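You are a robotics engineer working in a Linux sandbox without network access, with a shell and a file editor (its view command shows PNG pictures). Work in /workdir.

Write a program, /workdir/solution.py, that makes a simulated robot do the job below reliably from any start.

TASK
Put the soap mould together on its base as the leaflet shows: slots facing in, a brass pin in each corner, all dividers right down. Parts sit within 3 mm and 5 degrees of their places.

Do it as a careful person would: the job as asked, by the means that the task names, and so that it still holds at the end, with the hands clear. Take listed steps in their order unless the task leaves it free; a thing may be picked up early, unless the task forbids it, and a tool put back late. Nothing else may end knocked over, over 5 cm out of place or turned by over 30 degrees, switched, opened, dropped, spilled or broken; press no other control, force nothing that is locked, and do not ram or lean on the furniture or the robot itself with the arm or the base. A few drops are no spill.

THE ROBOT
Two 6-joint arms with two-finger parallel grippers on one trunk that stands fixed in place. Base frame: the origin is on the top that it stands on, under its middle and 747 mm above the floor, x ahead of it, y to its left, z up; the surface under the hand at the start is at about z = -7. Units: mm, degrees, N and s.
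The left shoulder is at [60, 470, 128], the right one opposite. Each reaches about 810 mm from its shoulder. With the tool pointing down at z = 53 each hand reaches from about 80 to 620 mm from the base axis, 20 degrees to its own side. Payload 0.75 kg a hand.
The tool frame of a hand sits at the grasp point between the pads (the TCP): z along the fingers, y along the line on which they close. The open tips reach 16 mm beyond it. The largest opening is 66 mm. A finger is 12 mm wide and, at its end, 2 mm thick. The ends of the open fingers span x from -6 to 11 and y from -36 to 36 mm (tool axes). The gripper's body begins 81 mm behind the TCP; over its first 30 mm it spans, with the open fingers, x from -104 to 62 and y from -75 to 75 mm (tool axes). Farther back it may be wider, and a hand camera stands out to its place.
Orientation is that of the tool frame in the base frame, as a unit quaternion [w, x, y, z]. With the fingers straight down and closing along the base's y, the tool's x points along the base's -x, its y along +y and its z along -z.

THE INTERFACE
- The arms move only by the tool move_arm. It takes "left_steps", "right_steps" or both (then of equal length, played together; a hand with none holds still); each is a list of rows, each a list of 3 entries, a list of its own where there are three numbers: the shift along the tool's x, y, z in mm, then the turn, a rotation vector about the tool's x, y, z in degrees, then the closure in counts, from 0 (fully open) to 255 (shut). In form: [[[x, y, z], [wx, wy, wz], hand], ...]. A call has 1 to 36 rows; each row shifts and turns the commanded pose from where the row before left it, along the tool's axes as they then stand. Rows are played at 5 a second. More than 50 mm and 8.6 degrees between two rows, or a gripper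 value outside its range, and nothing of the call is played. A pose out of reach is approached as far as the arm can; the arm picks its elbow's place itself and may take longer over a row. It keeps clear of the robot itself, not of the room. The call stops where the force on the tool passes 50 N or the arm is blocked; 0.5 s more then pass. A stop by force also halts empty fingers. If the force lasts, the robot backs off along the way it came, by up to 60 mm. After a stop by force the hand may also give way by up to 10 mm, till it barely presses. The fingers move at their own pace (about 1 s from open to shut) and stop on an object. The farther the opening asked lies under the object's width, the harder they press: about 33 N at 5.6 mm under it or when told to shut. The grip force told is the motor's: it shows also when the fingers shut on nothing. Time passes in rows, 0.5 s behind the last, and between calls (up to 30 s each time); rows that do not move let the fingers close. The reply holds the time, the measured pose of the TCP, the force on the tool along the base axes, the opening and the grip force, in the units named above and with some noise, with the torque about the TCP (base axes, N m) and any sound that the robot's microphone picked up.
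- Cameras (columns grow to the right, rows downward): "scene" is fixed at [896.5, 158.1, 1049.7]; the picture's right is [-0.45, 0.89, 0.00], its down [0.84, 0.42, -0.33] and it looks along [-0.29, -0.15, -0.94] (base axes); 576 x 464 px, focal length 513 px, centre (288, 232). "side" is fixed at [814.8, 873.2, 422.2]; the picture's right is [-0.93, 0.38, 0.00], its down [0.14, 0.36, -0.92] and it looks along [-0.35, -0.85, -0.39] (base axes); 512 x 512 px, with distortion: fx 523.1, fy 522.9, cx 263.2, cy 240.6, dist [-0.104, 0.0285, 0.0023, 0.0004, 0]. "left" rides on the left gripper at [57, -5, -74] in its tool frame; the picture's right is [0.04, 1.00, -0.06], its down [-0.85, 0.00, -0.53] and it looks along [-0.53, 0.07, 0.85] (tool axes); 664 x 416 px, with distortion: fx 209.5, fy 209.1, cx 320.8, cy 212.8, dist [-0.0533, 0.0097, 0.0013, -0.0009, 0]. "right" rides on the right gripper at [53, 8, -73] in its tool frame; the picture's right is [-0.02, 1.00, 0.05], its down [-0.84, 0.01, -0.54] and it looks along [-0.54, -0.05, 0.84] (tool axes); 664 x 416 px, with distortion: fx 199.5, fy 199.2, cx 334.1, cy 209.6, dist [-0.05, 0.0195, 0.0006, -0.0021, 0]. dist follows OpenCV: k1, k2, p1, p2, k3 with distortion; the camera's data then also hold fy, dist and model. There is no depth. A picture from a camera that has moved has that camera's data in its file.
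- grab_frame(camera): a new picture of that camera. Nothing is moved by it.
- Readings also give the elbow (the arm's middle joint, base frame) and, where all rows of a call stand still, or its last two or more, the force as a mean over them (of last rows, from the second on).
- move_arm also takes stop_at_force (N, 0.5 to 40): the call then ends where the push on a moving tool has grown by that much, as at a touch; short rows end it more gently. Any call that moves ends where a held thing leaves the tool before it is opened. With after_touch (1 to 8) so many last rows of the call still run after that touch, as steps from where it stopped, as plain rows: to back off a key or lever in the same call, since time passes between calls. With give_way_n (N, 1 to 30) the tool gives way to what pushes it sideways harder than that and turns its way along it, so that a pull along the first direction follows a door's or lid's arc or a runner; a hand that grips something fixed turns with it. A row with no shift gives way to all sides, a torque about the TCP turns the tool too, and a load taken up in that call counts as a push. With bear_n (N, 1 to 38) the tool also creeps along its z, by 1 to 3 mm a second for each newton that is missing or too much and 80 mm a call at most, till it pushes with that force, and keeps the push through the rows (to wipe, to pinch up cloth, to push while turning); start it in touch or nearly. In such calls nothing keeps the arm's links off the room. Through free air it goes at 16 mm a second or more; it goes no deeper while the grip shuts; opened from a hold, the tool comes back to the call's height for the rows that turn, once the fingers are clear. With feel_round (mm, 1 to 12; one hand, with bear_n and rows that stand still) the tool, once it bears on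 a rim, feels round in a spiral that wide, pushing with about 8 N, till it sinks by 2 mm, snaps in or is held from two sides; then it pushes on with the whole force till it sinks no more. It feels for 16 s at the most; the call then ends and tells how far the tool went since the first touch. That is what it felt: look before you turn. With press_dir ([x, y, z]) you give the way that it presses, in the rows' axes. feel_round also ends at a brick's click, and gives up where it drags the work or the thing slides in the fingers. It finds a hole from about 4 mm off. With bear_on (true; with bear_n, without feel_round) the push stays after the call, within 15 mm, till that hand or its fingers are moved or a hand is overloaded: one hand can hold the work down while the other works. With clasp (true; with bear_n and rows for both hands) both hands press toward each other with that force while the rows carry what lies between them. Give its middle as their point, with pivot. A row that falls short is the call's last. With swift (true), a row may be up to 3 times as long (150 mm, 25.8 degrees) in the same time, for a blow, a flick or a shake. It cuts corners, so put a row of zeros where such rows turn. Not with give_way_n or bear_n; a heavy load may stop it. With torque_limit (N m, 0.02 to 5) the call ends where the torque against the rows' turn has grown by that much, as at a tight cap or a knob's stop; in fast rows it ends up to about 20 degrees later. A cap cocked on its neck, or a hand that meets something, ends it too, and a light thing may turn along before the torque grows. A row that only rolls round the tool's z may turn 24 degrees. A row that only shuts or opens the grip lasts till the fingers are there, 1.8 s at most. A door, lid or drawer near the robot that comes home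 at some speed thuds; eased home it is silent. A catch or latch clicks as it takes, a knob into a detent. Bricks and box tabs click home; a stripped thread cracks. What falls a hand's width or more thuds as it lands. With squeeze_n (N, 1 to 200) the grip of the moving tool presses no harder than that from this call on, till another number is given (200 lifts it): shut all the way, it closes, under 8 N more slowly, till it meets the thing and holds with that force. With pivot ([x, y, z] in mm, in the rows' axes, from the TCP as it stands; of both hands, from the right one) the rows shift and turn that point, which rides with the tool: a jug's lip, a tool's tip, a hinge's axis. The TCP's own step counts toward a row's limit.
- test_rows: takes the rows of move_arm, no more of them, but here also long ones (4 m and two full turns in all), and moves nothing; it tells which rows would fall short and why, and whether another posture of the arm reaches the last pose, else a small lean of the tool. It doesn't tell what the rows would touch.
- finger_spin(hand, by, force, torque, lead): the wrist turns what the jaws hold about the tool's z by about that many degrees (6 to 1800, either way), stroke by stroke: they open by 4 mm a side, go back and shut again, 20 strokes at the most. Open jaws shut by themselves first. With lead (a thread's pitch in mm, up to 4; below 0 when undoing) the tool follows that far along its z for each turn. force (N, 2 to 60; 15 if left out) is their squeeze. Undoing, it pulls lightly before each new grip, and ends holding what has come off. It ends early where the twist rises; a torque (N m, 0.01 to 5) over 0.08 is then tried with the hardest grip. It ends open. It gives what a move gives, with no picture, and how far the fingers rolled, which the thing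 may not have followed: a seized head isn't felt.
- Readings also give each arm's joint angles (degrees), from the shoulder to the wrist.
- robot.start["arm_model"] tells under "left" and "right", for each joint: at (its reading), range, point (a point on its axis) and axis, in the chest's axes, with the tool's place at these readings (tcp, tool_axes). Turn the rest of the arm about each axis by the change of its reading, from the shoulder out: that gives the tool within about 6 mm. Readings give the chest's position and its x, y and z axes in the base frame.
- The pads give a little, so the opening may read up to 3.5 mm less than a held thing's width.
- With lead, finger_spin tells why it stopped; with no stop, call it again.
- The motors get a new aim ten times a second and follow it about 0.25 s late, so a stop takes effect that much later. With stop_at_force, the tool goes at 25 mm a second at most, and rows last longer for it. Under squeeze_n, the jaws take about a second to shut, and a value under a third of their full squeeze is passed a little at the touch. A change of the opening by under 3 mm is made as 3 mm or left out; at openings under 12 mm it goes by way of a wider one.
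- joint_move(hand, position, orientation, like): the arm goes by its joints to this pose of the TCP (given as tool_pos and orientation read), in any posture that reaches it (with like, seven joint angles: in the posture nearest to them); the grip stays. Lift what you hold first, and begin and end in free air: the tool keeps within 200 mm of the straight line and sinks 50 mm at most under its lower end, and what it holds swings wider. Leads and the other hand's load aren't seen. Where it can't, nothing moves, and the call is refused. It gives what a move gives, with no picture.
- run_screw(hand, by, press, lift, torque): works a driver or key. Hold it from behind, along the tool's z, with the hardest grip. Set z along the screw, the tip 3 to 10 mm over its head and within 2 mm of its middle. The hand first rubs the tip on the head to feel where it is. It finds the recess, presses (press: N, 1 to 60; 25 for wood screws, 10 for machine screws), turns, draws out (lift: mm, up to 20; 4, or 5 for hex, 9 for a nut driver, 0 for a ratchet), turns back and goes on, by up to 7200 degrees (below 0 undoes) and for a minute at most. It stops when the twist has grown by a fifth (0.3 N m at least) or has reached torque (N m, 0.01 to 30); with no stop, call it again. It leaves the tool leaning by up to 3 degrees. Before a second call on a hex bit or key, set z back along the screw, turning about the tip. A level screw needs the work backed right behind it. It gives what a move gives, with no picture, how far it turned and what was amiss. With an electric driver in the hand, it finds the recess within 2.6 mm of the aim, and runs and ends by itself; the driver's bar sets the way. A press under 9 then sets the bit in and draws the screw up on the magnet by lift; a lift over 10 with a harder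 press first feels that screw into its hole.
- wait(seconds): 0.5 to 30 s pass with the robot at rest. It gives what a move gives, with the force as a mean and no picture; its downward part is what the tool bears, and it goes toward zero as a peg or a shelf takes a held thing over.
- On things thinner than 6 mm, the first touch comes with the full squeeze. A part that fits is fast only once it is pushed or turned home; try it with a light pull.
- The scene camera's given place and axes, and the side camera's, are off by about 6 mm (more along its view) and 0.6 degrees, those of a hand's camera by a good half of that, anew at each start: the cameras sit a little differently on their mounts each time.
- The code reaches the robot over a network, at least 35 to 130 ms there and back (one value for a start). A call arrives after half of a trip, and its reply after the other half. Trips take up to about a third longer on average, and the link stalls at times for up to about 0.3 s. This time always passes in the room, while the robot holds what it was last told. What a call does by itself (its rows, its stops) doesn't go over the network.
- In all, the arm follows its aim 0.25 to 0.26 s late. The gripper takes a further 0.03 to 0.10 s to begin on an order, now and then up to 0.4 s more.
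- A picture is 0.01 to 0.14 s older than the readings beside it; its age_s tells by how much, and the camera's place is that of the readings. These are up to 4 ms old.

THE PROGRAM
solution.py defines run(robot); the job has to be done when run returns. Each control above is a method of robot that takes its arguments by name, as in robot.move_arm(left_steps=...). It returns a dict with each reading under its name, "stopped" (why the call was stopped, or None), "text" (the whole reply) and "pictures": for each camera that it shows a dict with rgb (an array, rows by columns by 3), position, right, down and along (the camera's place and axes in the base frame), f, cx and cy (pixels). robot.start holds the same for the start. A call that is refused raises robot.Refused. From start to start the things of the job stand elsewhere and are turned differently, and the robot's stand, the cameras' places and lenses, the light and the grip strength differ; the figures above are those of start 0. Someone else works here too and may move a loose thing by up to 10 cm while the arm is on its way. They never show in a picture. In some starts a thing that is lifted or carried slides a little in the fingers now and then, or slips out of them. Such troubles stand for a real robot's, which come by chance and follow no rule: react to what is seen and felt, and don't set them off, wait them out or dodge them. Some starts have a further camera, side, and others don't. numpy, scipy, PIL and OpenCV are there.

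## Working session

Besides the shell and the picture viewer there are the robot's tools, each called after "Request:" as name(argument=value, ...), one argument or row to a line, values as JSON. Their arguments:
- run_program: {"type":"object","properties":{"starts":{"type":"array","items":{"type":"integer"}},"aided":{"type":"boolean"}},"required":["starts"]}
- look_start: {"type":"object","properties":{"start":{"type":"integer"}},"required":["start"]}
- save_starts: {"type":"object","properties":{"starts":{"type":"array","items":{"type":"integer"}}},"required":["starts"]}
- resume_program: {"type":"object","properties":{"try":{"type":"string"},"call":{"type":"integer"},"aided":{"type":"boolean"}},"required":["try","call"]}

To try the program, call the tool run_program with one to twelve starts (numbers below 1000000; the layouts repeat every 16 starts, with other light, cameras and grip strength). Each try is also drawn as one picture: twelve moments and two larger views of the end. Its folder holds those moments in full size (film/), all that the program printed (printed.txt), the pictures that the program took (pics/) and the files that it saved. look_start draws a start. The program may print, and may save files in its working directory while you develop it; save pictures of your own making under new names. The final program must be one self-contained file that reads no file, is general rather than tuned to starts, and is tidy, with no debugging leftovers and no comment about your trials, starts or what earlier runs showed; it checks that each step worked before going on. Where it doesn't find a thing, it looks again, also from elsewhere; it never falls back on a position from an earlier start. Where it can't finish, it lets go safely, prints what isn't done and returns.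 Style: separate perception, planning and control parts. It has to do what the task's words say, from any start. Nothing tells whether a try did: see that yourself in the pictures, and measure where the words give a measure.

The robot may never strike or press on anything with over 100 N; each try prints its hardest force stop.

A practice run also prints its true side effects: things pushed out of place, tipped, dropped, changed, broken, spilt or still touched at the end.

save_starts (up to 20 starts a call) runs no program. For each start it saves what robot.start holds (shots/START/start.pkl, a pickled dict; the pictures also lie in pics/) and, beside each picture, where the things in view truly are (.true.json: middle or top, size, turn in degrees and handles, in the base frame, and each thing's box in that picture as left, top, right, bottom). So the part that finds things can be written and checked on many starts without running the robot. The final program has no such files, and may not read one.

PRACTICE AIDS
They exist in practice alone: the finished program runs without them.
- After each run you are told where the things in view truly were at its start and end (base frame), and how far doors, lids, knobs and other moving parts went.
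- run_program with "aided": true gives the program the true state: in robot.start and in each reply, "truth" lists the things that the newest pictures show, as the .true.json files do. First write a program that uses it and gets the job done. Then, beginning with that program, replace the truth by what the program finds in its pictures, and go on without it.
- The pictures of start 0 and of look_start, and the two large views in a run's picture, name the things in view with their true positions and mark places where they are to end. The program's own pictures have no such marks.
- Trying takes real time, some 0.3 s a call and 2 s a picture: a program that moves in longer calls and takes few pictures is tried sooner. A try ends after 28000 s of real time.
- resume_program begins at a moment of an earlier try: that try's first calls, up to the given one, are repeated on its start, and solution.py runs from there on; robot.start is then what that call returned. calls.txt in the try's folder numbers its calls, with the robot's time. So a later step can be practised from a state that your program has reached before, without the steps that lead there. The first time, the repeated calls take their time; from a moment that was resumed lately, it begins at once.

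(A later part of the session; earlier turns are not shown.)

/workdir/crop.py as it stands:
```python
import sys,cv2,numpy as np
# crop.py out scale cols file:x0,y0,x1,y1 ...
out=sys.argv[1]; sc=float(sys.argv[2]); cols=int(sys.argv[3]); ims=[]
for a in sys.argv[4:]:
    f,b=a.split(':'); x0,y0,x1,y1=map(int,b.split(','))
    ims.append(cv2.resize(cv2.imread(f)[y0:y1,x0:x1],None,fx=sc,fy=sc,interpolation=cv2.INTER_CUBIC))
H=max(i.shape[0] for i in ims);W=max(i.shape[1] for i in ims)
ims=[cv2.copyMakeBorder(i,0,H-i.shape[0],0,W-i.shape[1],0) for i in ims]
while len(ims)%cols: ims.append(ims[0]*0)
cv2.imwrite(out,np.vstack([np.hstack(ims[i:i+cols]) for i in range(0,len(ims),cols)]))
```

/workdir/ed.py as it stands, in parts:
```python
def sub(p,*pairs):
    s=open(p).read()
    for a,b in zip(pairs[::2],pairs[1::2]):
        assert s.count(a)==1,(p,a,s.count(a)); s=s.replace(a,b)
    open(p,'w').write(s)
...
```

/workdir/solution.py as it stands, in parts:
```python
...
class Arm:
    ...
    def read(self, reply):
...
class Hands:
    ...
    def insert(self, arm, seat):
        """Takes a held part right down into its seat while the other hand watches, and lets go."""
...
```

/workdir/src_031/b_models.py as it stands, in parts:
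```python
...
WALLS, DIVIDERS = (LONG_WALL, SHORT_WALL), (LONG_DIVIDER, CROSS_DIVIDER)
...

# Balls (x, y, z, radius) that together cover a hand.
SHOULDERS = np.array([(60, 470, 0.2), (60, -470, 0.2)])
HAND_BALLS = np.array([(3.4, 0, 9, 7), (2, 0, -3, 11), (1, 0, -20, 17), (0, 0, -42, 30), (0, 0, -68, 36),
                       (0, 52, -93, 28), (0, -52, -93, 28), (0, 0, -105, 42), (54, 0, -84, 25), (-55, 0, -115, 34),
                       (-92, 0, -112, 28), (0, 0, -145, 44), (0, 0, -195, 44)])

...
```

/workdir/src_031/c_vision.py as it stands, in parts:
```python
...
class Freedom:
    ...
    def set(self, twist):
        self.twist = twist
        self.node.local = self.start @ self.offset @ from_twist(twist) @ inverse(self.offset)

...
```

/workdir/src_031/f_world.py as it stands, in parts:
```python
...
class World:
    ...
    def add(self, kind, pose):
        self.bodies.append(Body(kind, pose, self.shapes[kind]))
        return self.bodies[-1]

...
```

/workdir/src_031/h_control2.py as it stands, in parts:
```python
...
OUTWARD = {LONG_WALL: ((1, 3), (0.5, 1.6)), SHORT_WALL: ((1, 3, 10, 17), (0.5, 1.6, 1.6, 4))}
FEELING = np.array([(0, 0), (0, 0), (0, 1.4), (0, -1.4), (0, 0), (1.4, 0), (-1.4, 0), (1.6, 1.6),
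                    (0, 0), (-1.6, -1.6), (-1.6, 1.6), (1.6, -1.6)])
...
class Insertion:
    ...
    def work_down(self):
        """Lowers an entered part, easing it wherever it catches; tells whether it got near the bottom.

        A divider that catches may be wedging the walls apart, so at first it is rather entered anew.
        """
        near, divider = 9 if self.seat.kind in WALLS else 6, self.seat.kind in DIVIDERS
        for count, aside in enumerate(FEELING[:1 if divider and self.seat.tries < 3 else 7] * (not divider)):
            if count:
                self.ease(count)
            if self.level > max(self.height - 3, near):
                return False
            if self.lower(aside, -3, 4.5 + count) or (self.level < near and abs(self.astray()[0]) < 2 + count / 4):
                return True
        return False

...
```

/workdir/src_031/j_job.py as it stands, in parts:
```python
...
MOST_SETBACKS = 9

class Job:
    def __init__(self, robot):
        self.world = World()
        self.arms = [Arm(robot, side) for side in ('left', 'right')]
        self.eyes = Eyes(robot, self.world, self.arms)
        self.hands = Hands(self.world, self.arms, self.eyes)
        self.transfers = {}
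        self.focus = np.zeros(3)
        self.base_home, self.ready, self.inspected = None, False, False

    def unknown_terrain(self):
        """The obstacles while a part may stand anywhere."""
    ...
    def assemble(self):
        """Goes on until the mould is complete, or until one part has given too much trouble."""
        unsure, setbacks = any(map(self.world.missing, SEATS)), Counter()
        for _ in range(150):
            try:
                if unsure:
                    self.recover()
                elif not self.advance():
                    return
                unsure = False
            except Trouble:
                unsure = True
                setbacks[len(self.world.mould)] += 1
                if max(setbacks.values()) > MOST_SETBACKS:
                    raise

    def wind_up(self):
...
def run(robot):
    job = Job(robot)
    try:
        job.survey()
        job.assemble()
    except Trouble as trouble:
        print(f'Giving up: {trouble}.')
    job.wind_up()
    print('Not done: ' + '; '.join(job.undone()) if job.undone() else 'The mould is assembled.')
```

View /workdir/v/a.png

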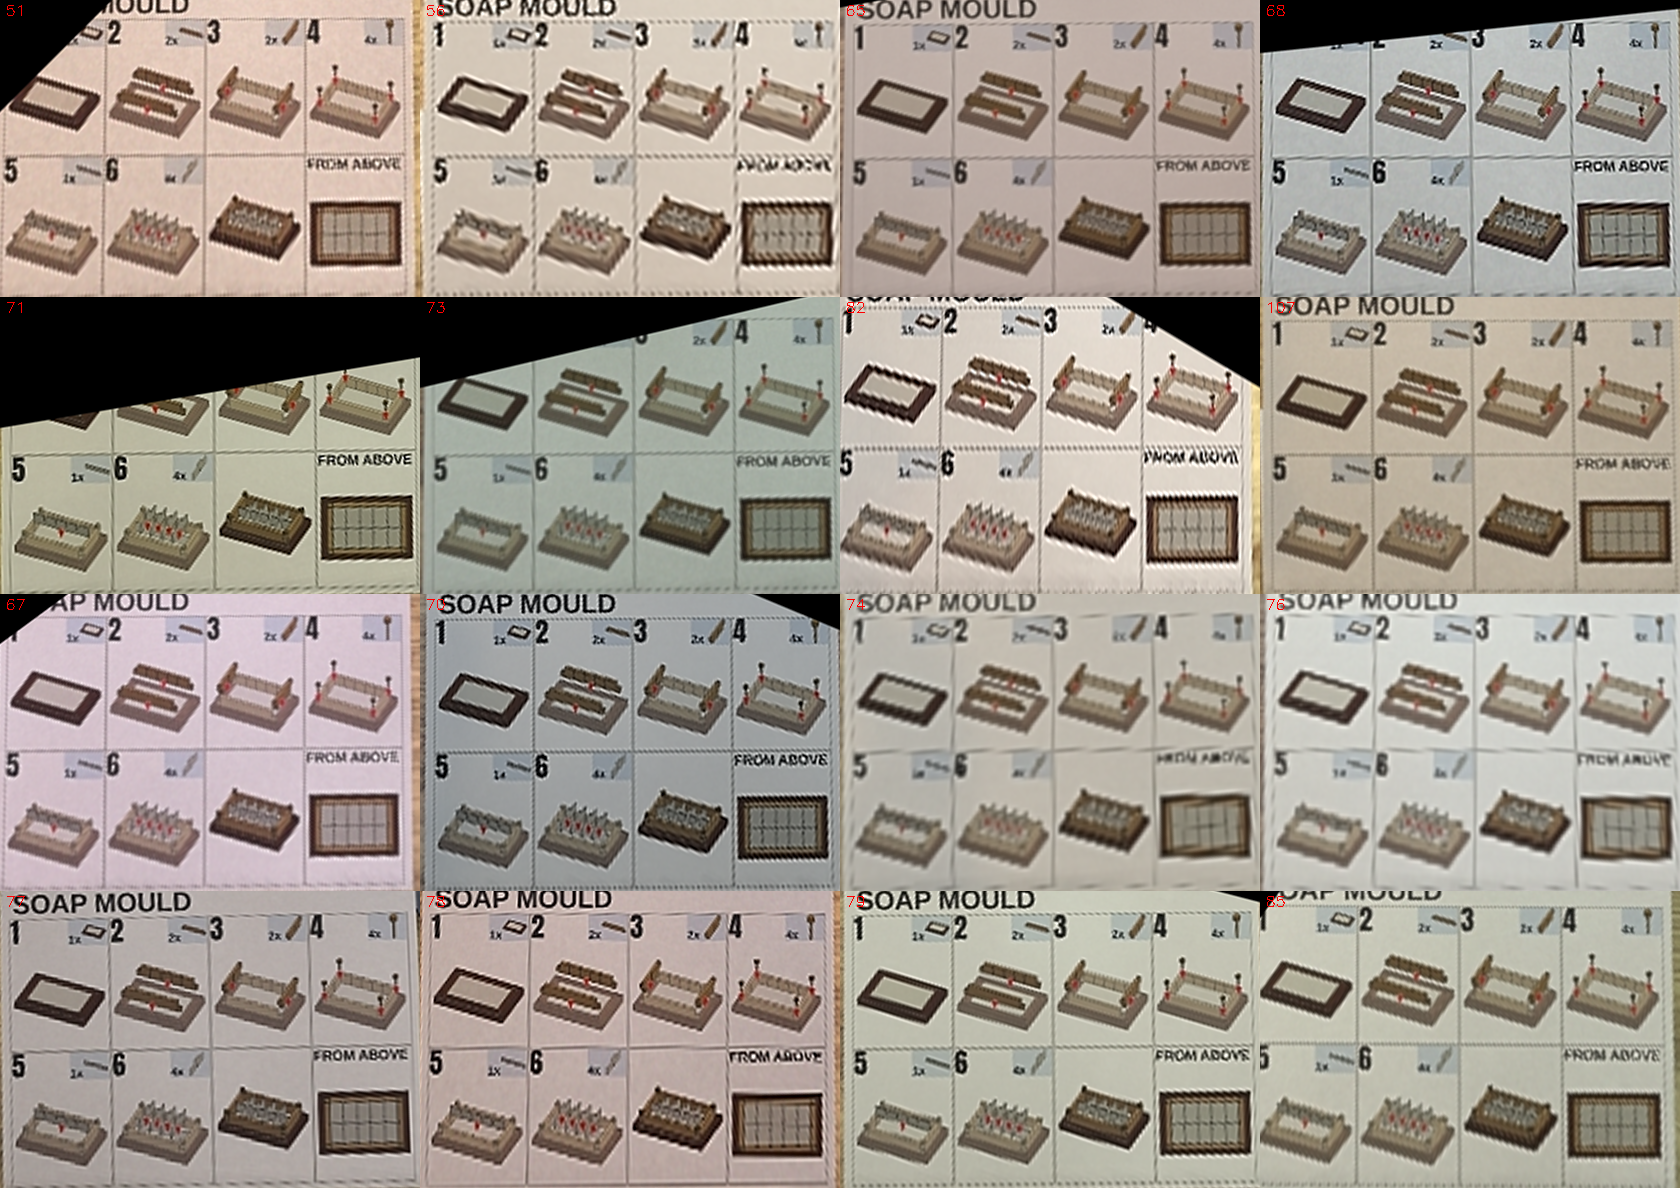

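```bash
cd /workdir; export OMP_NUM_THREADS=1 OPENBLAS_NUM_THREADS=1; cat > /tmp/e.py <<'EOF'
import sys; sys.path.insert(0,'/workdir')
from ed import *
sub('/workdir/src/b_models.py',
"""
# Balls (x, y, z, radius) that together cover a hand.
SHOULDERS = np.array([(60, 470, 0.2), (60, -470, 0.2)])
""",
"""SHOULDERS = np.array([(60, 470, 0.2), (60, -470, 0.2)])

# Balls (x, y, z, radius) that together cover a hand.
""")
sub('/workdir/src/h_control2.py',
"""        near, divider = 9 if self.seat.kind in WALLS else 6, self.seat.kind in DIVIDERS
        for count, aside in enumerate(FEELING[:1 if divider and self.seat.tries < 3 else 7] * (not divider)):
""",
"""        near, asides = 9 if self.seat.kind in WALLS else 6, FEELING[:7]
        if self.seat.kind in DIVIDERS:
            asides = np.zeros((1 if self.seat.tries < 3 else 7, 2))
        for count, aside in enumerate(asides):
""",
"""FEELING = np.array(""",
"""# The offsets at which a seat is tried, one after the other, and the sides to which a push sways.
FEELING = np.array(""")
sub('/workdir/src/j_job.py',
"""class Job:
    def __init__""",
'''class Job:
    """Surveys the table, then builds the mould part by part and takes stock after every setback."""

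    def __init__''',
"""            except Trouble:
                unsure = True
                setbacks[len(self.world.mould)] += 1
                if max(setbacks.values()) > MOST_SETBACKS:
                    raise
""",
"""            except Trouble as trouble:
                unsure = True
                setbacks[len(self.world.mould)] += 1
                if max(setbacks.values()) > MOST_SETBACKS:
                    raise
                print(f'Looking again: {trouble}.')
""")
EOF
python /tmp/e.py; python build.py; cat > /tmp/unused.py <<'EOF'
import ast,re,collections
src=open('/workdir/solution.py').read(); t=ast.parse(src)
words=collections.Counter()
for n in ast.walk(t):
    if isinstance(n,ast.Name) and isinstance(n.ctx,ast.Load): words[n.id]+=1
    if isinstance(n,ast.Attribute) and isinstance(n.ctx,ast.Load): words[n.attr]+=1
for n in ast.walk(t):
    if isinstance(n,(ast.FunctionDef,ast.ClassDef)) and not words[n.name] and not n.name.startswith('__'): print('def',n.name)
    if isinstance(n,ast.Name) and isinstance(n.ctx,ast.Store) and not words[n.id] and n.id!='_': print('name',n.id,n.lineno)
    if isinstance(n,ast.Attribute) and isinstance(n.ctx,ast.Store) and not words[n.attr]: print('attr',n.attr,n.lineno)
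    if isinstance(n,(ast.Import,ast.ImportFrom)):
        for a in n.names:
            if not words[a.asname or a.name]: print('import',a.name)
    if isinstance(n,ast.FunctionDef):
        used={m.id for m in ast.walk(n) if isinstance(m,ast.Name) and isinstance(m.ctx,ast.Load)}
        for a in n.args.args:
            if a.arg not in used and a.arg!='self': print('arg',n.name,a.arg)
        for m in ast.walk(n):
            if isinstance(m,ast.Name) and isinstance(m.ctx,ast.Store) and m.id not in used and m.id!='_': print('local',n.name,m.id)
L=src.split('\n')
for i,l in enumerate(L):
    if re.match(r'(def |class |@)',l) and not L[i-1].startswith('@') and not (L[i-1]=='' and L[i-2]==''): print('spacing',i+1,l)
    if re.match(r'[A-Za-z#]',l) and i>2 and L[i-1]=='' and L[i-2].startswith('    ') and not re.match(r'(def |class |@)',l): print('spacing2',i+1,l[:50])
    if i>2 and l=='' and L[i-1]=='' and L[i-2]=='': print('3 blank',i+1)
EOF
python /tmp/unused.py; wc solution.py; grep -n 'open(\|pickle\|print(' solution.py
```

```text
arg seen_from eye
3 blank 212
spacing2 237 # The places of the parts on the base, as x, y, z 
3 blank 789
  3201  18751 158439 solution.py
3175:                print(f'Looking again: {trouble}.')
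3199:        print(f'Giving up: {trouble}.')
3201:    print('Not done: ' + '; '.join(job.undone()) if job.undone() else 'The mould is assembled.')
```

```bash
cd /workdir; export OMP_NUM_THREADS=1 OPENBLAS_NUM_THREADS=1; for f in src/a_geometry.py src/c_vision.py; do python - "$f" <<'EOF'
import sys
p=sys.argv[1]; s=open(p).read().rstrip('\n')+'\n'; open(p,'w').write(s)
EOF
done; python build.py; python /tmp/unused.py; python -c "import solution"; cp -r src src_032; free -m
```

```text
arg seen_from eye
spacing2 236 # The places of the parts on the base, as x, y, z 
               total        used        free      shared  buff/cache   available
Mem:            3984         455        3119          13         685        3529
Swap:              0           0           0
```

Request:
run_program(
  starts=[80,81,98,84,101,86,87,89,93],
)

```text
start 80: the program ran to its end; ended at 1534 s after 829 calls; force stops 0; side effects: none; picture: runs/032_start80/film.png
truly, at the start (base frame, mm): soap mould base middle [542.0, -18.0, 15.0], turned 31.0 degrees; long mould wall middle [552.0, -437.0, 31.0], turned 19.0 degrees; short mould wall middle [502.0, -291.0, 31.0], turned 19.0 degrees; long mould wall middle [535.0, -388.0, 31.0], turned 19.0 degrees; short mould wall middle [486.0, -242.0, 31.0], turned 19.0 degrees; long divider middle [519.0, -339.0, 28.0], turned 19.0 degrees; cross divider middle [324.0, 297.0, 38.0], turned -87.0 degrees; brass corner pin middle [626.0, 216.0, 0.0], turned -131.0 degrees; cross divider middle [390.0, 293.0, 38.0], turned -86.0 degrees; brass corner pin middle [553.0, 277.0, 44.0], turned 94.0 degrees; cross divider middle [438.0, 296.0, 38.0], turned -86.0 degrees; brass corner pin middle [549.0,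 331.0, 44.0], turned 94.0 degrees; cross divider middle [487.0, 300.0, 38.0], turned -86.0 degrees; brass corner pin middle [516.0, 429.0, 0.0], turned -92.0 degrees; soap mould leaflet middle [203.0, -33.0, 126.0], turned 104.0 degrees; divider board middle [449.0, 297.0, 15.0], turned 94.0 degrees
truly, at the end (base frame, mm): soap mould base middle [505.0, -6.0, 15.0], turned 45.0 degrees; long mould wall middle [562.0, -61.0, 53.0], turned 45.0 degrees; short mould wall middle [414.0, -98.0, 53.0], turned -44.0 degrees; long mould wall middle [448.0, 50.0, 53.0], turned -135.0 degrees; short mould wall middle [597.0, 87.0, 53.0], turned 135.0 degrees; long divider middle [505.0, -6.0, 56.0], turned 45.0 degrees; cross divider middle [455.0, -57.0, 66.0], turned 135.0 degrees; brass corner pin middle [653.0, 31.0, 56.0], turned -91.0 degrees; cross divider middle [488.0, -23.0, 66.0], turned -44.0 degrees; brass corner pin middle [357.0, -42.0, 56.0], turned 38.0 degrees; cross divider middle [557.0, 45.0, 66.0], turned -44.0 degrees; brass corner pin middle [539.0, 143.0, 56.0], turned 149.0 degrees; cross divider middle [522.0, 12.0, 66.0], turned -44.0 degrees; brass corner pin middle [470.0, -153.0, 56.0], turned -61.0 degrees; mould wall board middle [519.0, -339.0, 7.0], turned 109.0 degrees; divider board middle [449.0, 297.0, 15.0], turned 94.0 degrees
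Looking again: the pin is not seen where it should be.
The mould is assembled.

start 81: the program ran to its end; ended at 1348 s after 741 calls; force stops 0; side effects: none; picture: runs/032_start81/film.png
truly, at the start (base frame, mm): soap mould base middle [540.0, 11.0, 18.0], turned 99.0 degrees; long mould wall middle [548.0, -380.0, 32.0], turned 18.0 degrees; short mould wall middle [506.0, -248.0, 32.0], turned 18.0 degrees; long mould wall middle [534.0, -336.0, 32.0], turned 18.0 degrees; short mould wall middle [492.0, -204.0, 32.0], turned 18.0 degrees; long divider middle [520.0, -292.0, 30.0], turned 18.0 degrees; cross divider middle [373.0, 298.0, 38.0], turned -67.0 degrees; brass corner pin middle [639.0, 273.0, 4.0], turned 174.0 degrees; cross divider middle [416.0, 300.0, 38.0], turned -87.0 degrees; brass corner pin middle [561.0, 284.0, 44.0], turned 93.0 degrees; cross divider middle [459.0, 303.0, 38.0], turned -87.0 degrees; brass corner pin middle [559.0, 332.0, 44.0], turned 93.0 degrees; cross divider middle [502.0, 305.0, 38.0], turned -87.0 degrees; brass corner pin middle [538.0, 403.0, 11.0], turned -39.0 degrees; soap mould leaflet middle [208.0, -8.0, 131.0], turned 79.0 degrees; divider board middle [469.0, 303.0, 18.0], turned 93.0 degrees
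truly, at the end (base frame, mm): soap mould base middle [502.0, 25.0, 18.0], turned 79.0 degrees; long mould wall middle [573.0, 12.0, 52.0], turned 79.0 degrees; short mould wall middle [481.0, -89.0, 52.0], turned -11.0 degrees; long mould wall middle [432.0, 38.0, 52.0], turned -100.0 degrees; short mould wall middle [523.0, 140.0, 52.0], turned 169.0 degrees; long divider middle [503.0, 25.0, 54.0], turned 80.0 degrees; cross divider middle [491.0, -39.0, 63.0], turned 169.0 degrees; brass corner pin middle [411.0, -77.0, 54.0], turned 27.0 degrees; cross divider middle [499.0, 3.0, 63.0], turned -11.0 degrees; brass corner pin middle [453.0, 153.0, 54.0], turned 62.0 degrees; cross divider middle [507.0, 46.0, 63.0], turned 169.0 degrees; brass corner pin middle [593.0, 126.0, 54.0], turned 77.0 degrees; cross divider middle [514.0, 89.0, 63.0], turned -11.0 degrees; brass corner pin middle [551.0, -103.0, 54.0], turned -138.0 degrees; divider board middle [467.0, 303.0, 18.0], turned 93.0 degrees
The mould is assembled.

start 98: the program ran to its end; ended at 2369 s after 1006 calls; force stops 0; side effects: none; picture: runs/032_start98/film.png
truly, at the start (base frame, mm): soap mould base middle [494.0, -83.0, 21.0], turned -103.0 degrees; long mould wall middle [441.0, -486.0, 37.0], turned -12.0 degrees; short mould wall middle [474.0, -335.0, 37.0], turned -12.0 degrees; long mould wall middle [452.0, -436.0, 37.0], turned -12.0 degrees; short mould wall middle [485.0, -285.0, 37.0], turned -12.0 degrees; long divider middle [463.0, -386.0, 34.0], turned -12.0 degrees; cross divider middle [438.0, 257.0, 44.0], turned -108.0 degrees; brass corner pin middle [564.0, 111.0, 16.0], turned 131.0 degrees; cross divider middle [472.0, 258.0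, 44.0], turned -105.0 degrees; brass corner pin middle [626.0, 167.0, 50.0], turned 72.0 degrees; cross divider middle [529.0, 227.0, 44.0], turned -108.0 degrees; brass corner pin middle [619.0, 243.0, 19.0], turned -17.0 degrees; cross divider middle [582.0, 213.0, 44.0], turned -115.0 degrees; brass corner pin middle [627.0, 300.0, 16.0], turned 162.0 degrees; soap mould leaflet middle [182.0, 5.0, 132.0], turned 71.0 degrees; mould wall board middle [463.0, -386.0, 13.0], turned 78.0 degrees
truly, at the end (base frame, mm): soap mould base middle [459.0, -78.0, 21.0], turned -108.0 degrees; long mould wall middle [383.0, -53.0, 59.0], turned -108.0 degrees; short mould wall middle [500.0, 45.0, 59.0], turned 162.0 degrees; long mould wall middle [534.0, -103.0, 59.0], turned 72.0 degrees; short mould wall middle [419.0, -201.0, 59.0], turned -18.0 degrees; long divider middle [459.0, -78.0, 62.0], turned 72.0 degrees; cross divider middle [452.0, -101.0, 72.0], turned 162.0 degrees; brass corner pin middle [344.0, -176.0, 62.0], turned 43.0 degrees; cross divider middle [436.0, -147.0, 72.0], turned -18.0 degrees; brass corner pin middle [425.0, 70.0, 62.0], turned 4.0 degrees; cross divider middle [467.0, -55.0, 72.0], turned 162.0 degrees; brass corner pin middle [494.0, -226.0, 62.0], turned 132.0 degrees; cross divider middle [482.0, -10.0, 72.0], turned 162.0 degrees; brass corner pin middle [575.0, 20.0, 62.0], turned 40.0 degrees; mould wall board middle [463.0, -387.0, 13.0], turned 78.0 degrees
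Looking again: the cross divider is not seen where it should be.
Looking again: the left arm stopped: stopped in row 6 (left hand): the held thing left the tool; the commanded pose is now the measured one.
Looking again: no cross divider can be reached.
Looking again: the cross divider is not seen where it should be.
Looking again: no cross divider can be reached.
Looking again: the cross divider is not seen where it should be.
Looking again: the cross divider is not between the fingers.
Looking again: the cross divider is not between the fingers.
Looking again: the cross divider is not between the fingers.
Looking again: no cross divider can be reached.
The mould is assembled.

start 84: the program ran to its end; ended at 1436 s after 762 calls; force stops 0; side effects: none; picture: runs/032_start84/film.png
truly, at the start (base frame, mm): soap mould base middle [459.0, -43.0, 12.0], turned 109.0 degrees; long mould wall middle [441.0, -492.0, 27.0], turned -12.0 degrees; short mould wall middle [482.0, -348.0, 27.0], turned -12.0 degrees; long mould wall middle [452.0, -444.0, 27.0], turned -12.0 degrees; short mould wall middle [483.0, -298.0, 27.0], turned -12.0 degrees; long divider middle [453.0, -388.0, 25.0], turned -5.0 degrees; cross divider middle [372.0, 270.0, 34.0], turned -90.0 degrees; brass corner pin middle [650.0, 117.0, -3.0], turned -44.0 degrees; cross divider middle [448.0, 238.0, 34.0], turned 81.0 degrees; brass corner pin middle [589.0, 223.0, 40.0], turned 39.0 degrees; cross divider middle [480.0, 256.0, 34.0], turned -93.0 degrees; brass corner pin middle [589.0, 277.0, 40.0], turned 87.0 degrees; cross divider middle [533.0, 249.0, 34.0], turned -86.0 degrees; brass corner pin middle [548.0, 343.0, 9.0], turned -170.0 degrees;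 soap mould leaflet middle [164.0, -91.0, 123.0], turned 85.0 degrees; divider board middle [490.0, 255.0, 12.0], turned 87.0 degrees
truly, at the end (base frame, mm): soap mould base middle [437.0, -21.0, 12.0], turned 91.0 degrees; long mould wall middle [360.0, -22.0, 49.0], turned -89.0 degrees; short mould wall middle [440.0, -146.0, 49.0], turned 1.0 degrees; long mould wall middle [514.0, -19.0, 49.0], turned 91.0 degrees; short mould wall middle [434.0, 105.0, 49.0], turned -179.0 degrees; long divider middle [436.0, -21.0, 52.0], turned 91.0 degrees; cross divider middle [436.0, -44.0, 61.0], turned 1.0 degrees; brass corner pin middle [516.0, -144.0, 52.0], turned -75.0 degrees; cross divider middle [436.0, 3.0, 61.0], turned -179.0 degrees; brass corner pin middle [512.0, 107.0, 52.0], turned 75.0 degrees; cross divider middle [436.0, 50.0, 61.0], turned 1.0 degrees; brass corner pin middle [358.0, 103.0, 52.0], turned -10.0 degrees; cross divider middle [438.0, -91.0, 61.0], turned -179.0 degrees; brass corner pin middle [363.0, -148.0, 52.0], turned 50.0 degrees; mould wall board middle [462.0, -395.0, 4.0], turned 78.0 degrees
Looking again: something is in the way of the pin.
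The mould is assembled.

start 101: the program ran to its end; ended at 1402 s after 792 calls; force stops 0; side effects: none; picture: runs/032_start101/film.png
truly, at the start (base frame, mm): soap mould base middle [487.0, 45.0, 15.0], turned 7.0 degrees; long mould wall middle [471.0, -346.0, 30.0], turned 11.0 degrees; short mould wall middle [445.0, -207.0, 30.0], turned 11.0 degrees; long mould wall middle [462.0, -299.0, 30.0], turned 11.0 degrees; short mould wall middle [436.0, -161.0, 30.0], turned 11.0 degrees; long divider middle [454.0, -253.0, 28.0], turned 11.0 degrees; cross divider middle [377.0, 343.0, 37.0], turned 83.0 degrees; brass corner pin middle [537.0, 219.0, 12.0], turned 47.0 degrees; cross divider middle [437.0, 332.0, 37.0], turned 65.0 degrees; brass corner pin middle [572.0, 280.0, 42.0], turned 83.0 degrees; cross divider middle [485.0, 314.0, 37.0], turned -97.0 degrees; brass corner pin middle [543.0, 332.0, 14.0], turned 163.0 degrees; cross divider middle [517.0, 311.0, 37.0], turned -97.0 degrees; brass corner pin middle [537.0, 409.0, 9.0], turned -147.0 degrees; soap mould leaflet middle [177.0, -1.0, 129.0], turned 90.0 degrees; mould wall board middle [454.0, -253.0, 9.0], turned 101.0 degrees
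truly, at the end (base frame, mm): soap mould base middle [478.0, 10.0, 15.0], turned 24.0 degrees; long mould wall middle [508.0, -57.0, 51.0], turned 24.0 degrees; short mould wall middle [586.0, 58.0, 51.0], turned 114.0 degrees; long mould wall middle [449.0, 76.0, 51.0], turned -156.0 degrees; short mould wall middle [370.0, -39.0, 51.0], turned -66.0 degrees; long divider middle [478.0, 9.0, 53.0], turned 24.0 degrees; cross divider middle [458.0, 0.0, 62.0], turned -66.0 degrees; brass corner pin middle [400.0, -105.0, 53.0], turned 167.0 degrees; cross divider middle [499.0, 18.0, 62.0], turned -66.0 degrees; brass corner pin middle [341.0, 28.0, 53.0], turned 24.0 degrees; cross divider middle [539.0, 36.0, 62.0], turned -66.0 degrees; brass corner pin middle [616.0, -9.0, 53.0], turned 72.0 degrees; cross divider middle [418.0, -18.0, 62.0], turned -66.0 degrees; brass corner pin middle [556.0, 125.0, 53.0], turned -158.0 degrees; divider board middle [486.0, 316.0, 15.0], turned 83.0 degrees
Looking again: the left arm stopped: stopped in row 7 (left hand): the held thing left the tool; the commanded pose is now the measured one.
Looking again: the cross divider is not seen where it should be.
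The mould is assembled.

start 86: the program ran to its end; ended at 1357 s after 757 calls; force stops 0; side effects: none; picture: runs/032_start86/film.png
truly, at the start (base frame, mm): soap mould base middle [507.0, -57.0, 13.0], turned 60.0 degrees; long mould wall middle [435.0, -461.0, 28.0], turned -13.0 degrees; short mould wall middle [467.0, -319.0, 28.0], turned 168.0 degrees; long mould wall middle [445.0, -413.0, 28.0], turned -13.0 degrees; short mould wall middle [478.0, -272.0, 28.0], turned -13.0 degrees; long divider middle [456.0, -366.0, 26.0], turned -13.0 degrees; cross divider middle [418.0, 258.0, 35.0], turned -102.0 degrees; brass corner pin middle [652.0, 97.0, 0.0], turned -30.0 degrees; cross divider middle [476.0, 246.0, 35.0], turned -100.0 degrees; brass corner pin middle [621.0, 193.0, 41.0], turned 79.0 degrees; cross divider middle [503.0, 244.0, 35.0], turned -101.0 degrees; brass corner pin middle [630.0, 243.0, 41.0], turned 79.0 degrees; cross divider middle [566.0, 229.0, 35.0], turned -101.0 degrees; brass corner pin middle [612.0, 355.0, 0.0], turned -108.0 degrees; soap mould leaflet middle [159.0, -53.0, 126.0], turned 81.0 degrees; mould wall board middle [456.0, -366.0, 6.0], turned 77.0 degrees
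truly, at the end (base frame, mm): soap mould base middle [473.0, -52.0, 13.0], turned 55.0 degrees; long mould wall middle [412.0, -8.0, 50.0], turned -125.0 degrees; short mould wall middle [403.0, -152.0, 50.0], turned -35.0 degrees; long mould wall middle [535.0, -95.0, 50.0], turned 55.0 degrees; short mould wall middle [544.0, 48.0, 50.0], turned 145.0 degrees; long divider middle [474.0, -52.0, 52.0], turned 55.0 degrees; cross divider middle [461.0, -71.0, 61.0], turned 145.0 degrees; brass corner pin middle [464.0, -196.0, 52.0], turned 168.0 degrees; cross divider middle [513.0, 4.0, 61.0], turned 145.0 degrees; brass corner pin middle [342.0, -109.0, 52.0], turned 7.0 degrees; cross divider middle [487.0, -34.0, 61.0], turned 145.0 degrees; brass corner pin middle [483.0, 91.0, 52.0], turned 1.0 degrees; cross divider middle [435.0, -108.0, 61.0], turned -35.0 degrees; brass corner pin middle [606.0, 5.0, 52.0], turned -10.0 degrees; mould wall board middle [456.0, -366.0, 6.0], turned 77.0 degrees
The mould is assembled.

start 87: the program ran to its end; ended at 1361 s after 733 calls; force stops 0; side effects: none; picture: runs/032_start87/film.png
truly, at the start (base frame, mm): soap mould base middle [526.0, 68.0, 18.0], turned -159.0 degrees; long mould wall middle [570.0, -316.0, 33.0], turned 1.0 degrees; short mould wall middle [568.0, -173.0, 33.0], turned 1.0 degrees; long mould wall middle [569.0, -268.0, 33.0], turned 1.0 degrees; short mould wall middle [568.0, -126.0, 33.0], turned 1.0 degrees; long divider middle [553.0, -217.0, 30.0], turned 8.0 degrees; cross divider middle [310.0, 321.0, 39.0], turned -82.0 degrees; brass corner pin middle [556.0, 262.0, 11.0], turned 42.0 degrees; cross divider middle [391.0, 322.0, 39.0],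 turned -86.0 degrees; brass corner pin middle [522.0, 332.0, 45.0], turned 101.0 degrees; cross divider middle [431.0, 332.0, 39.0], turned -76.0 degrees; brass corner pin middle [485.0, 399.0, 16.0], turned -170.0 degrees; cross divider middle [475.0, 342.0, 39.0], turned -78.0 degrees; brass corner pin middle [493.0, 446.0, 18.0], turned 106.0 degrees; soap mould leaflet middle [199.0, 23.0, 131.0], turned 106.0 degrees; divider board middle [425.0, 339.0, 18.0], turned 101.0 degrees
truly, at the end (base frame, mm): soap mould base middle [489.0, 80.0, 18.0], turned -159.0 degrees; long mould wall middle [516.0, 12.0, 54.0], turned 21.0 degrees; short mould wall middle [377.0, 37.0, 54.0], turned -69.0 degrees; long mould wall middle [463.0, 149.0, 54.0], turned -159.0 degrees; short mould wall middle [601.0, 124.0, 54.0], turned 111.0 degrees; long divider middle [490.0, 81.0, 56.0], turned -159.0 degrees; cross divider middle [427.0, 57.0, 65.0], turned 111.0 degrees; brass corner pin middle [575.0, 192.0, 56.0], turned -129.0 degrees; cross divider middle [468.0, 72.0, 65.0], turned -69.0 degrees; brass corner pin middle [351.0, 106.0, 56.0], turned 67.0 degrees; cross divider middle [510.0, 89.0, 65.0], turned 111.0 degrees; brass corner pin middle [628.0, 55.0, 56.0], turned -118.0 degrees; cross divider middle [553.0, 104.0, 65.0], turned 111.0 degrees; brass corner pin middle [403.0, -31.0, 56.0], turned -27.0 degrees; divider board middle [424.0, 339.0, 18.0], turned 101.0 degrees
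The mould is assembled.

start 89: the program ran to its end; ended at 1286 s after 722 calls; force stops 0; side effects: none; picture: runs/032_start89/film.png
truly, at the start (base frame, mm): soap mould base middle [448.0, 0.0, 15.0], turned 87.0 degrees; long mould wall middle [435.0, -391.0, 29.0], turned -7.0 degrees; short mould wall middle [442.0, -253.0, 29.0], turned -6.0 degrees; long mould wall middle [432.0, -344.0, 29.0], turned -6.0 degrees; short mould wall middle [447.0, -207.0, 29.0], turned -6.0 degrees; long divider middle [437.0, -304.0, 27.0], turned -13.0 degrees; cross divider middle [417.0, 338.0, 35.0], turned -102.0 degrees; brass corner pin middle [638.0, 231.0, 2.0], turned -27.0 degrees; cross divider middle [453.0, 326.0, 35.0], turned -114.0 degrees; brass corner pin middle [601.0, 244.0, 41.0], turned 34.0 degrees; cross divider middle [509.0, 293.0, 35.0], turned 75.0 degrees; brass corner pin middle [581.0, 293.0, 13.0], turned -45.0 degrees; cross divider middle [551.0, 282.0, 35.0], turned 75.0 degrees; brass corner pin middle [624.0, 337.0, 41.0], turned 75.0 degrees; soap mould leaflet middle [187.0, -29.0, 128.0], turned 86.0 degrees; divider board middle [519.0, 291.0, 15.0], turned 75.0 degrees
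truly, at the end (base frame, mm): soap mould base middle [422.0, 18.0, 15.0], turned 71.0 degrees; long mould wall middle [355.0, 41.0, 49.0], turned -109.0 degrees; short mould wall middle [460.0, 127.0, 49.0], turned 161.0 degrees; long mould wall middle [490.0, -6.0, 49.0], turned 71.0 degrees; short mould wall middle [384.0, -92.0, 49.0], turned -19.0 degrees; long divider middle [422.0, 17.0, 52.0], turned -109.0 degrees; cross divider middle [429.0, 38.0, 60.0], turned 161.0 degrees; brass corner pin middle [452.0, -116.0, 52.0], turned -160.0 degrees; cross divider middle [416.0, -3.0, 60.0], turned 161.0 degrees; brass corner pin middle [392.0, 150.0, 52.0], turned -35.0 degrees; cross divider middle [402.0, -44.0, 60.0], turned -19.0 degrees; brass corner pin middle [527.0, 104.0, 52.0], turned 5.0 degrees; cross divider middle [443.0, 79.0, 60.0], turned -19.0 degrees; brass corner pin middle [317.0, -69.0, 52.0], turned -60.0 degrees; mould wall board middle [437.0, -298.0, 8.0], turned 84.0 degrees
The mould is assembled.

start 93: the program ran to its end; ended at 1388 s after 743 calls; force stops 0; side effects: none; picture: runs/032_start93/film.png
truly, at the start (base frame, mm): soap mould base middle [511.0, -71.0, 16.0], turned -23.0 degrees; long mould wall middle [446.0, -449.0, 31.0], turned -8.0 degrees; short mould wall middle [466.0, -302.0, 31.0], turned -8.0 degrees; long mould wall middle [453.0, -400.0, 31.0], turned -8.0 degrees; short mould wall middle [472.0, -253.0, 31.0], turned -7.0 degrees; long divider middle [459.0, -351.0, 29.0], turned -8.0 degrees; cross divider middle [439.0, 230.0, 38.0], turned -84.0 degrees; brass corner pin middle [551.0, 119.0, 8.0], turned -108.0 degrees; cross divider middle [479.0, 227.0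, 38.0], turned -91.0 degrees; brass corner pin middle [632.0, 198.0, 44.0], turned 89.0 degrees; cross divider middle [511.0, 227.0, 38.0], turned -89.0 degrees; brass corner pin middle [635.0, 249.0, 44.0], turned 129.0 degrees; cross divider middle [572.0, 225.0, 38.0], turned 111.0 degrees; brass corner pin middle [634.0, 302.0, 44.0], turned 89.0 degrees; soap mould leaflet middle [178.0, 20.0, 128.0], turned 78.0 degrees; mould wall board middle [459.0, -351.0, 9.0], turned 82.0 degrees
truly, at the end (base frame, mm): soap mould base middle [475.0, -83.0, 16.0], turned -8.0 degrees; long mould wall middle [465.0, -159.0, 53.0], turned -8.0 degrees; short mould wall middle [599.0, -100.0, 53.0], turned 82.0 degrees; long mould wall middle [486.0, -7.0, 53.0], turned 172.0 degrees; short mould wall middle [351.0, -66.0, 53.0], turned -98.0 degrees; long divider middle [475.0, -83.0, 56.0], turned 172.0 degrees; cross divider middle [499.0, -85.0, 65.0], turned -98.0 degrees; brass corner pin middle [341.0, -142.0, 56.0], turned -154.0 degrees; cross divider middle [406.0, -74.0, 65.0], turned -98.0 degrees; brass corner pin middle [589.0, -177.0, 56.0], turned 15.0 degrees; cross divider middle [452.0, -80.0, 65.0], turned -98.0 degrees; brass corner pin middle [610.0, -24.0, 56.0], turned 126.0 degrees; cross divider middle [545.0, -93.0, 65.0], turned 82.0 degrees; brass corner pin middle [362.0, 10.0, 56.0], turned -44.0 degrees; mould wall board middle [459.0, -351.0, 9.0], turned 82.0 degrees
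Looking again: the base is not seen where it should be.
The mould is assembled.
```

```bash
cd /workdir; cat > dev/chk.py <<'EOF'
# stdin lines: start: then groups "x y z yaw" in the reply's order (base, LW, SW, LW, SW, LD, then CD,pin x4)
import sys,numpy as np
order='B LW SW LW SW LD CD P CD P CD P CD P'.split()
seats={'LW':[(0,-74,0),(0,74,180)],'SW':[(121,0,90),(-121,0,-90)],'LD':[(0,0,0)],'CD':[(x*45.2,0,90) for x in(-1.5,-.5,.5,1.5)],'P':[(x,y,0) for x in(-121,121) for y in(-74,74)]}
Z={'LW':35.7,'SW':35.7,'LD':38.2,'CD':47.3,'P':38.2}
for line in sys.stdin:
    if not line.strip(): continue
    n,r=line.split(':'); a=np.array([g.split() for g in r.split(',')],float); assert len(a)==14
    t=np.radians(a[0,3]); R=np.array([[np.cos(t),np.sin(t)],[-np.sin(t),np.cos(t)]])
    p=(a[:,:2]-a[0,:2])@R.T; s=np.mean([np.hypot(*p[i]) for i in range(14) if order[i]=='P'])/np.hypot(121,74)
    d=[];z=[];w=[];used=set()
    for i in range(1,14):
        k=order[i]; j=int(np.argmin([np.hypot(*(p[i]-s*np.array(q[:2]))) for q in seats[k]])); q=seats[k][j]; used.add((k,j))
        d.append(np.hypot(*(p[i]-s*np.array(q[:2])))); z.append(a[i,2]-a[0,2]-Z[k]*s)
        per=360 if k in('LW','SW') else 180
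        if k!='P': w.append(abs((a[i,3]-a[0,3]-q[2]+per/2)%per-per/2))
    print(n,f'scale {s:.3f} seats {len(used)}/13 beside<={max(d):.1f} height {min(z):+.1f}..{max(z):+.1f} turn<={max(w):.0f}')
EOF
python dev/chk.py <<'EOF'
80: 505 -6 15 45, 562 -61 53 45, 414 -98 53 -44, 448 50 53 -135, 597 87 53 135, 505 -6 56 45, 455 -57 66 135, 653 31 56 0, 488 -23 66 -44, 357 -42 56 0, 557 45 66 -44, 539 143 56 0, 522 12 66 -44, 470 -153 56 0
81: 502 25 18 79, 573 12 52 79, 481 -89 52 -11, 432 38 52 -100, 523 140 52 169, 503 25 54 80, 491 -39 63 169, 411 -77 54 0, 499 3 63 -11, 453 153 54 0, 507 46 63 169, 593 126 54 0, 514 89 63 -11, 551 -103 54 0
98: 459 -78 21 -108, 383 -53 59 -108, 500 45 59 162, 534 -103 59 72, 419 -201 59 -18, 459 -78 62 72, 452 -101 72 162, 344 -176 62 0, 436 -147 72 -18, 425 70 62 0, 467 -55 72 162, 494 -226 62 0, 482 -10 72 162, 575 20 62 0
84: 437 -21 12 91, 360 -22 49 -89, 440 -146 49 1, 514 -19 49 91, 434 105 49 -179, 436 -21 52 91, 436 -44 61 1, 516 -144 52 0, 436 3 61 -179, 512 107 52 0, 436 50 61 1, 358 103 52 0, 438 -91 61 -179, 363 -148 52 0
101: 478 10 15 24, 508 -57 51 24, 586 58 51 114, 449 76 51 -156, 370 -39 51 -66, 478 9 53 24, 458 0 62 -66, 400 -105 53 0, 499 18 62 -66, 341 28 53 0, 539 36 62 -66, 616 -9 53 0, 418 -18 62 -66, 556 125 53 0
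86: 473 -52 13 55, 412 -8 50 -125, 403 -152 50 -35, 535 -95 50 55, 544 48 50 145, 474 -52 52 55, 461 -71 61 145, 464 -196 52 0, 513 4 61 145, 342 -109 52 0, 487 -34 61 145, 483 91 52 0, 435 -108 61 -35, 606 5 52 0
87: 489 80 18 -159, 516 12 54 21, 377 37 54 -69, 463 149 54 -159, 601 124 54 111, 490 81 56 -159, 427 57 65 111, 575 192 56 0, 468 72 65 -69, 351 106 56 0, 510 89 65 111, 628 55 56 0, 553 104 65 111, 403 -31 56 0
89: 422 18 15 71, 355 41 49 -109, 460 127 49 161, 490 -6 49 71, 384 -92 49 -19, 422 17 52 -109, 429 38 60 161, 452 -116 52 0, 416 -3 60 161, 392 150 52 0, 402 -44 60 -19, 527 104 52 0, 443 79 60 -19, 317 -69 52 0
93: 475 -83 16 -8, 465 -159 53 -8, 599 -100 53 82, 486 -7 53 172, 351 -66 53 -98, 475 -83 56 172, 499 -85 65 -98, 341 -142 56 0, 406 -74 65 -98, 589 -177 56 0, 452 -80 65 -98, 610 -24 56 0, 545 -93 65 82, 362 10 56 0
EOF
ls runs/032_start98/pics/*.png | wc -l; ls runs/032_start98/pics/*scene.png | xargs -n1 basename | tr '\n' ' '
```

```text
80 scale 1.073 seats 13/13 beside<=2.0 height -0.3..+0.2 turn<=1
81 scale 0.964 seats 13/13 beside<=1.7 height -0.8..-0.4 turn<=1
98 scale 1.070 seats 13/13 beside<=1.4 height -0.2..+0.4 turn<=0
84 scale 1.037 seats 13/13 beside<=1.5 height -0.1..+0.4 turn<=0
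101 scale 0.979 seats 13/13 beside<=1.3 height +0.6..+1.1 turn<=0
86 scale 1.014 seats 13/13 beside<=1.5 height +0.0..+0.8 turn<=0
87 scale 0.993 seats 13/13 beside<=1.4 height +0.0..+0.6 turn<=0
89 scale 0.960 seats 13/13 beside<=1.3 height -0.4..+0.3 turn<=0
93 scale 1.036 seats 13/13 beside<=1.5 height -0.0..+0.4 turn<=0
325
000_scene.png 004_scene.png 005_scene.png 063_scene.png 068_scene.png 678_scene.png 702_scene.png 758_scene.png 776_scene.png 795_scene.png 814_scene.png 863_scene.png 886_scene.png 907_scene.png 978_scene.png 
```

View /workdir/runs/032_start98/film.png

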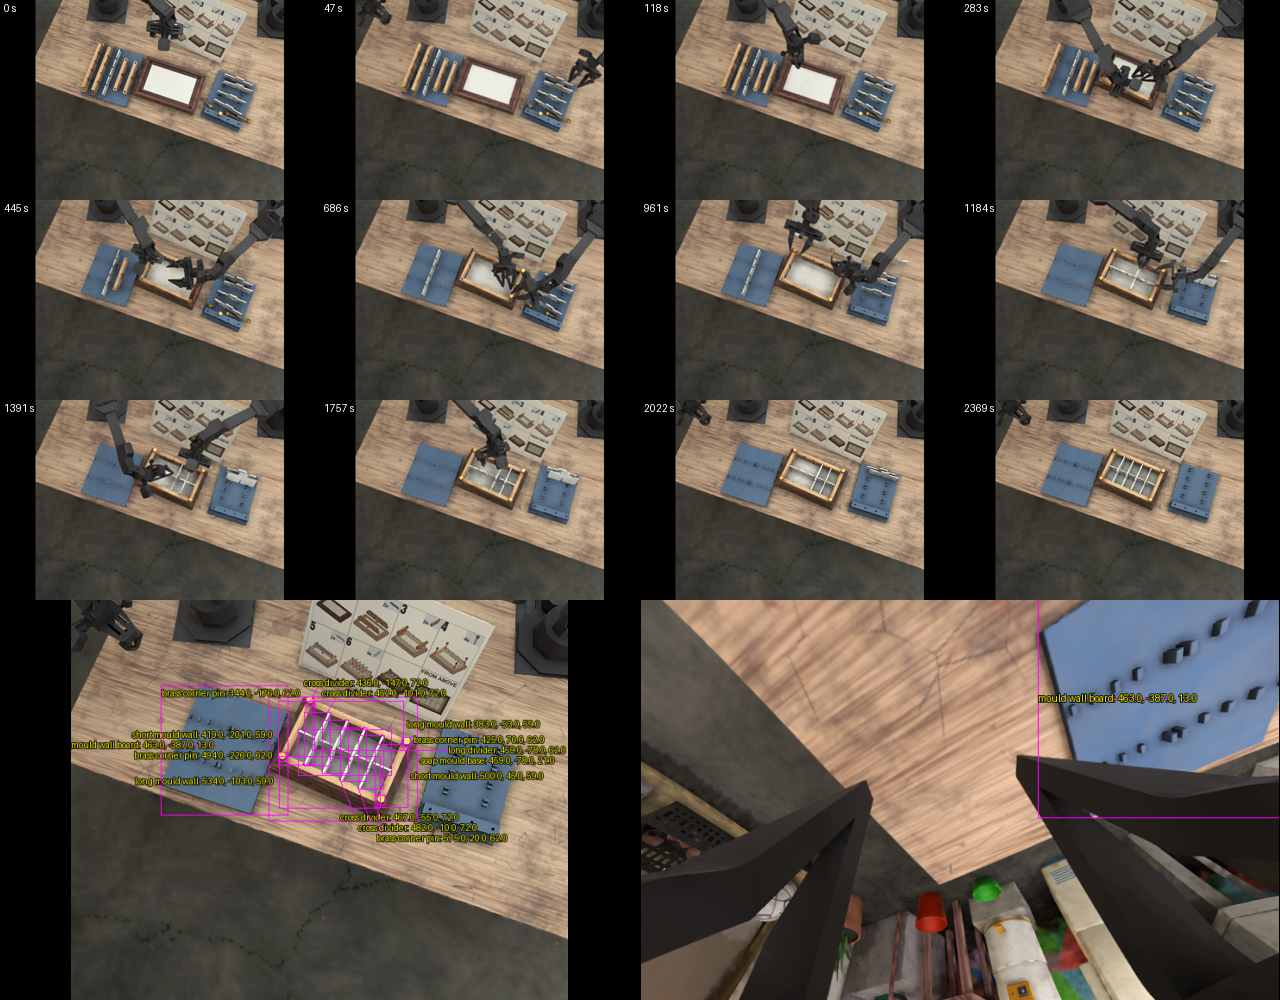

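```bash
cd /workdir; P=runs/032_start98/pics; python crop.py v/a.png 2.6 4 $(for n in 068 678 702 758 776 795 814 863 886 907 978; do echo $P/${n}_scene.png:370,130,530,320; done); ls $P/*.png | xargs -n1 basename | awk -F_ '$1>540' | tr '\n' ' ' | sed 's/.png//g'
```

```text
1000_left 1003_left 1004_right 1009_left 1010_right 1017_right 1020_right 1021_left 1027_right 1028_left 1032_right 1033_left 1039_right 1040_left 1048_right 1049_left 1052_right 1053_left 1056_right 1058_right 1060_right 1062_right 541_left 553_right 554_left 556_right 557_left 559_right 560_left 563_right 564_left 567_right 569_right 574_right 579_right 580_left 585_right 586_left 588_right 589_left 595_right 596_left 604_right 605_left 608_right 609_left 614_left 616_left 623_left 626_left 627_right 629_left 630_right 636_right 640_right 641_left 647_right 648_left 655_right 656_left 664_right 665_left 668_right 669_left 673_left 678_scene 681_left 683_left 685_left 687_left 689_left 694_left 702_scene 704_left 707_left 709_left 712_left 714_left 722_left 726_left 727_right 729_left 730_right 738_left 739_right 747_left 748_right 751_left 752_right 758_scene 760_left 762_left 764_left 770_left 776_scene 778_left 780_left 782_left 785_left 787_left 789_left 795_scene 797_left 799_left 801_left 808_left 814_scene 816_left 818_left 820_left 822_left 824_left 827_left 831_right 833_right 835_right 841_left 844_left 846_left 850_left 852_left 863_scene 865_left 868_left 870_left 873_left 876_left 886_scene 888_left 891_left 894_left 896_left 898_left 907_scene 909_left 911_left 914_left 916_left 920_left 927_left 930_left 931_right 935_left 936_right 944_right 948_right 949_left 951_right 952_left 959_right 960_left 968_right 969_left 972_right 973_left 978_scene 980_right 983_right 985_right 988_left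 992_left 
```

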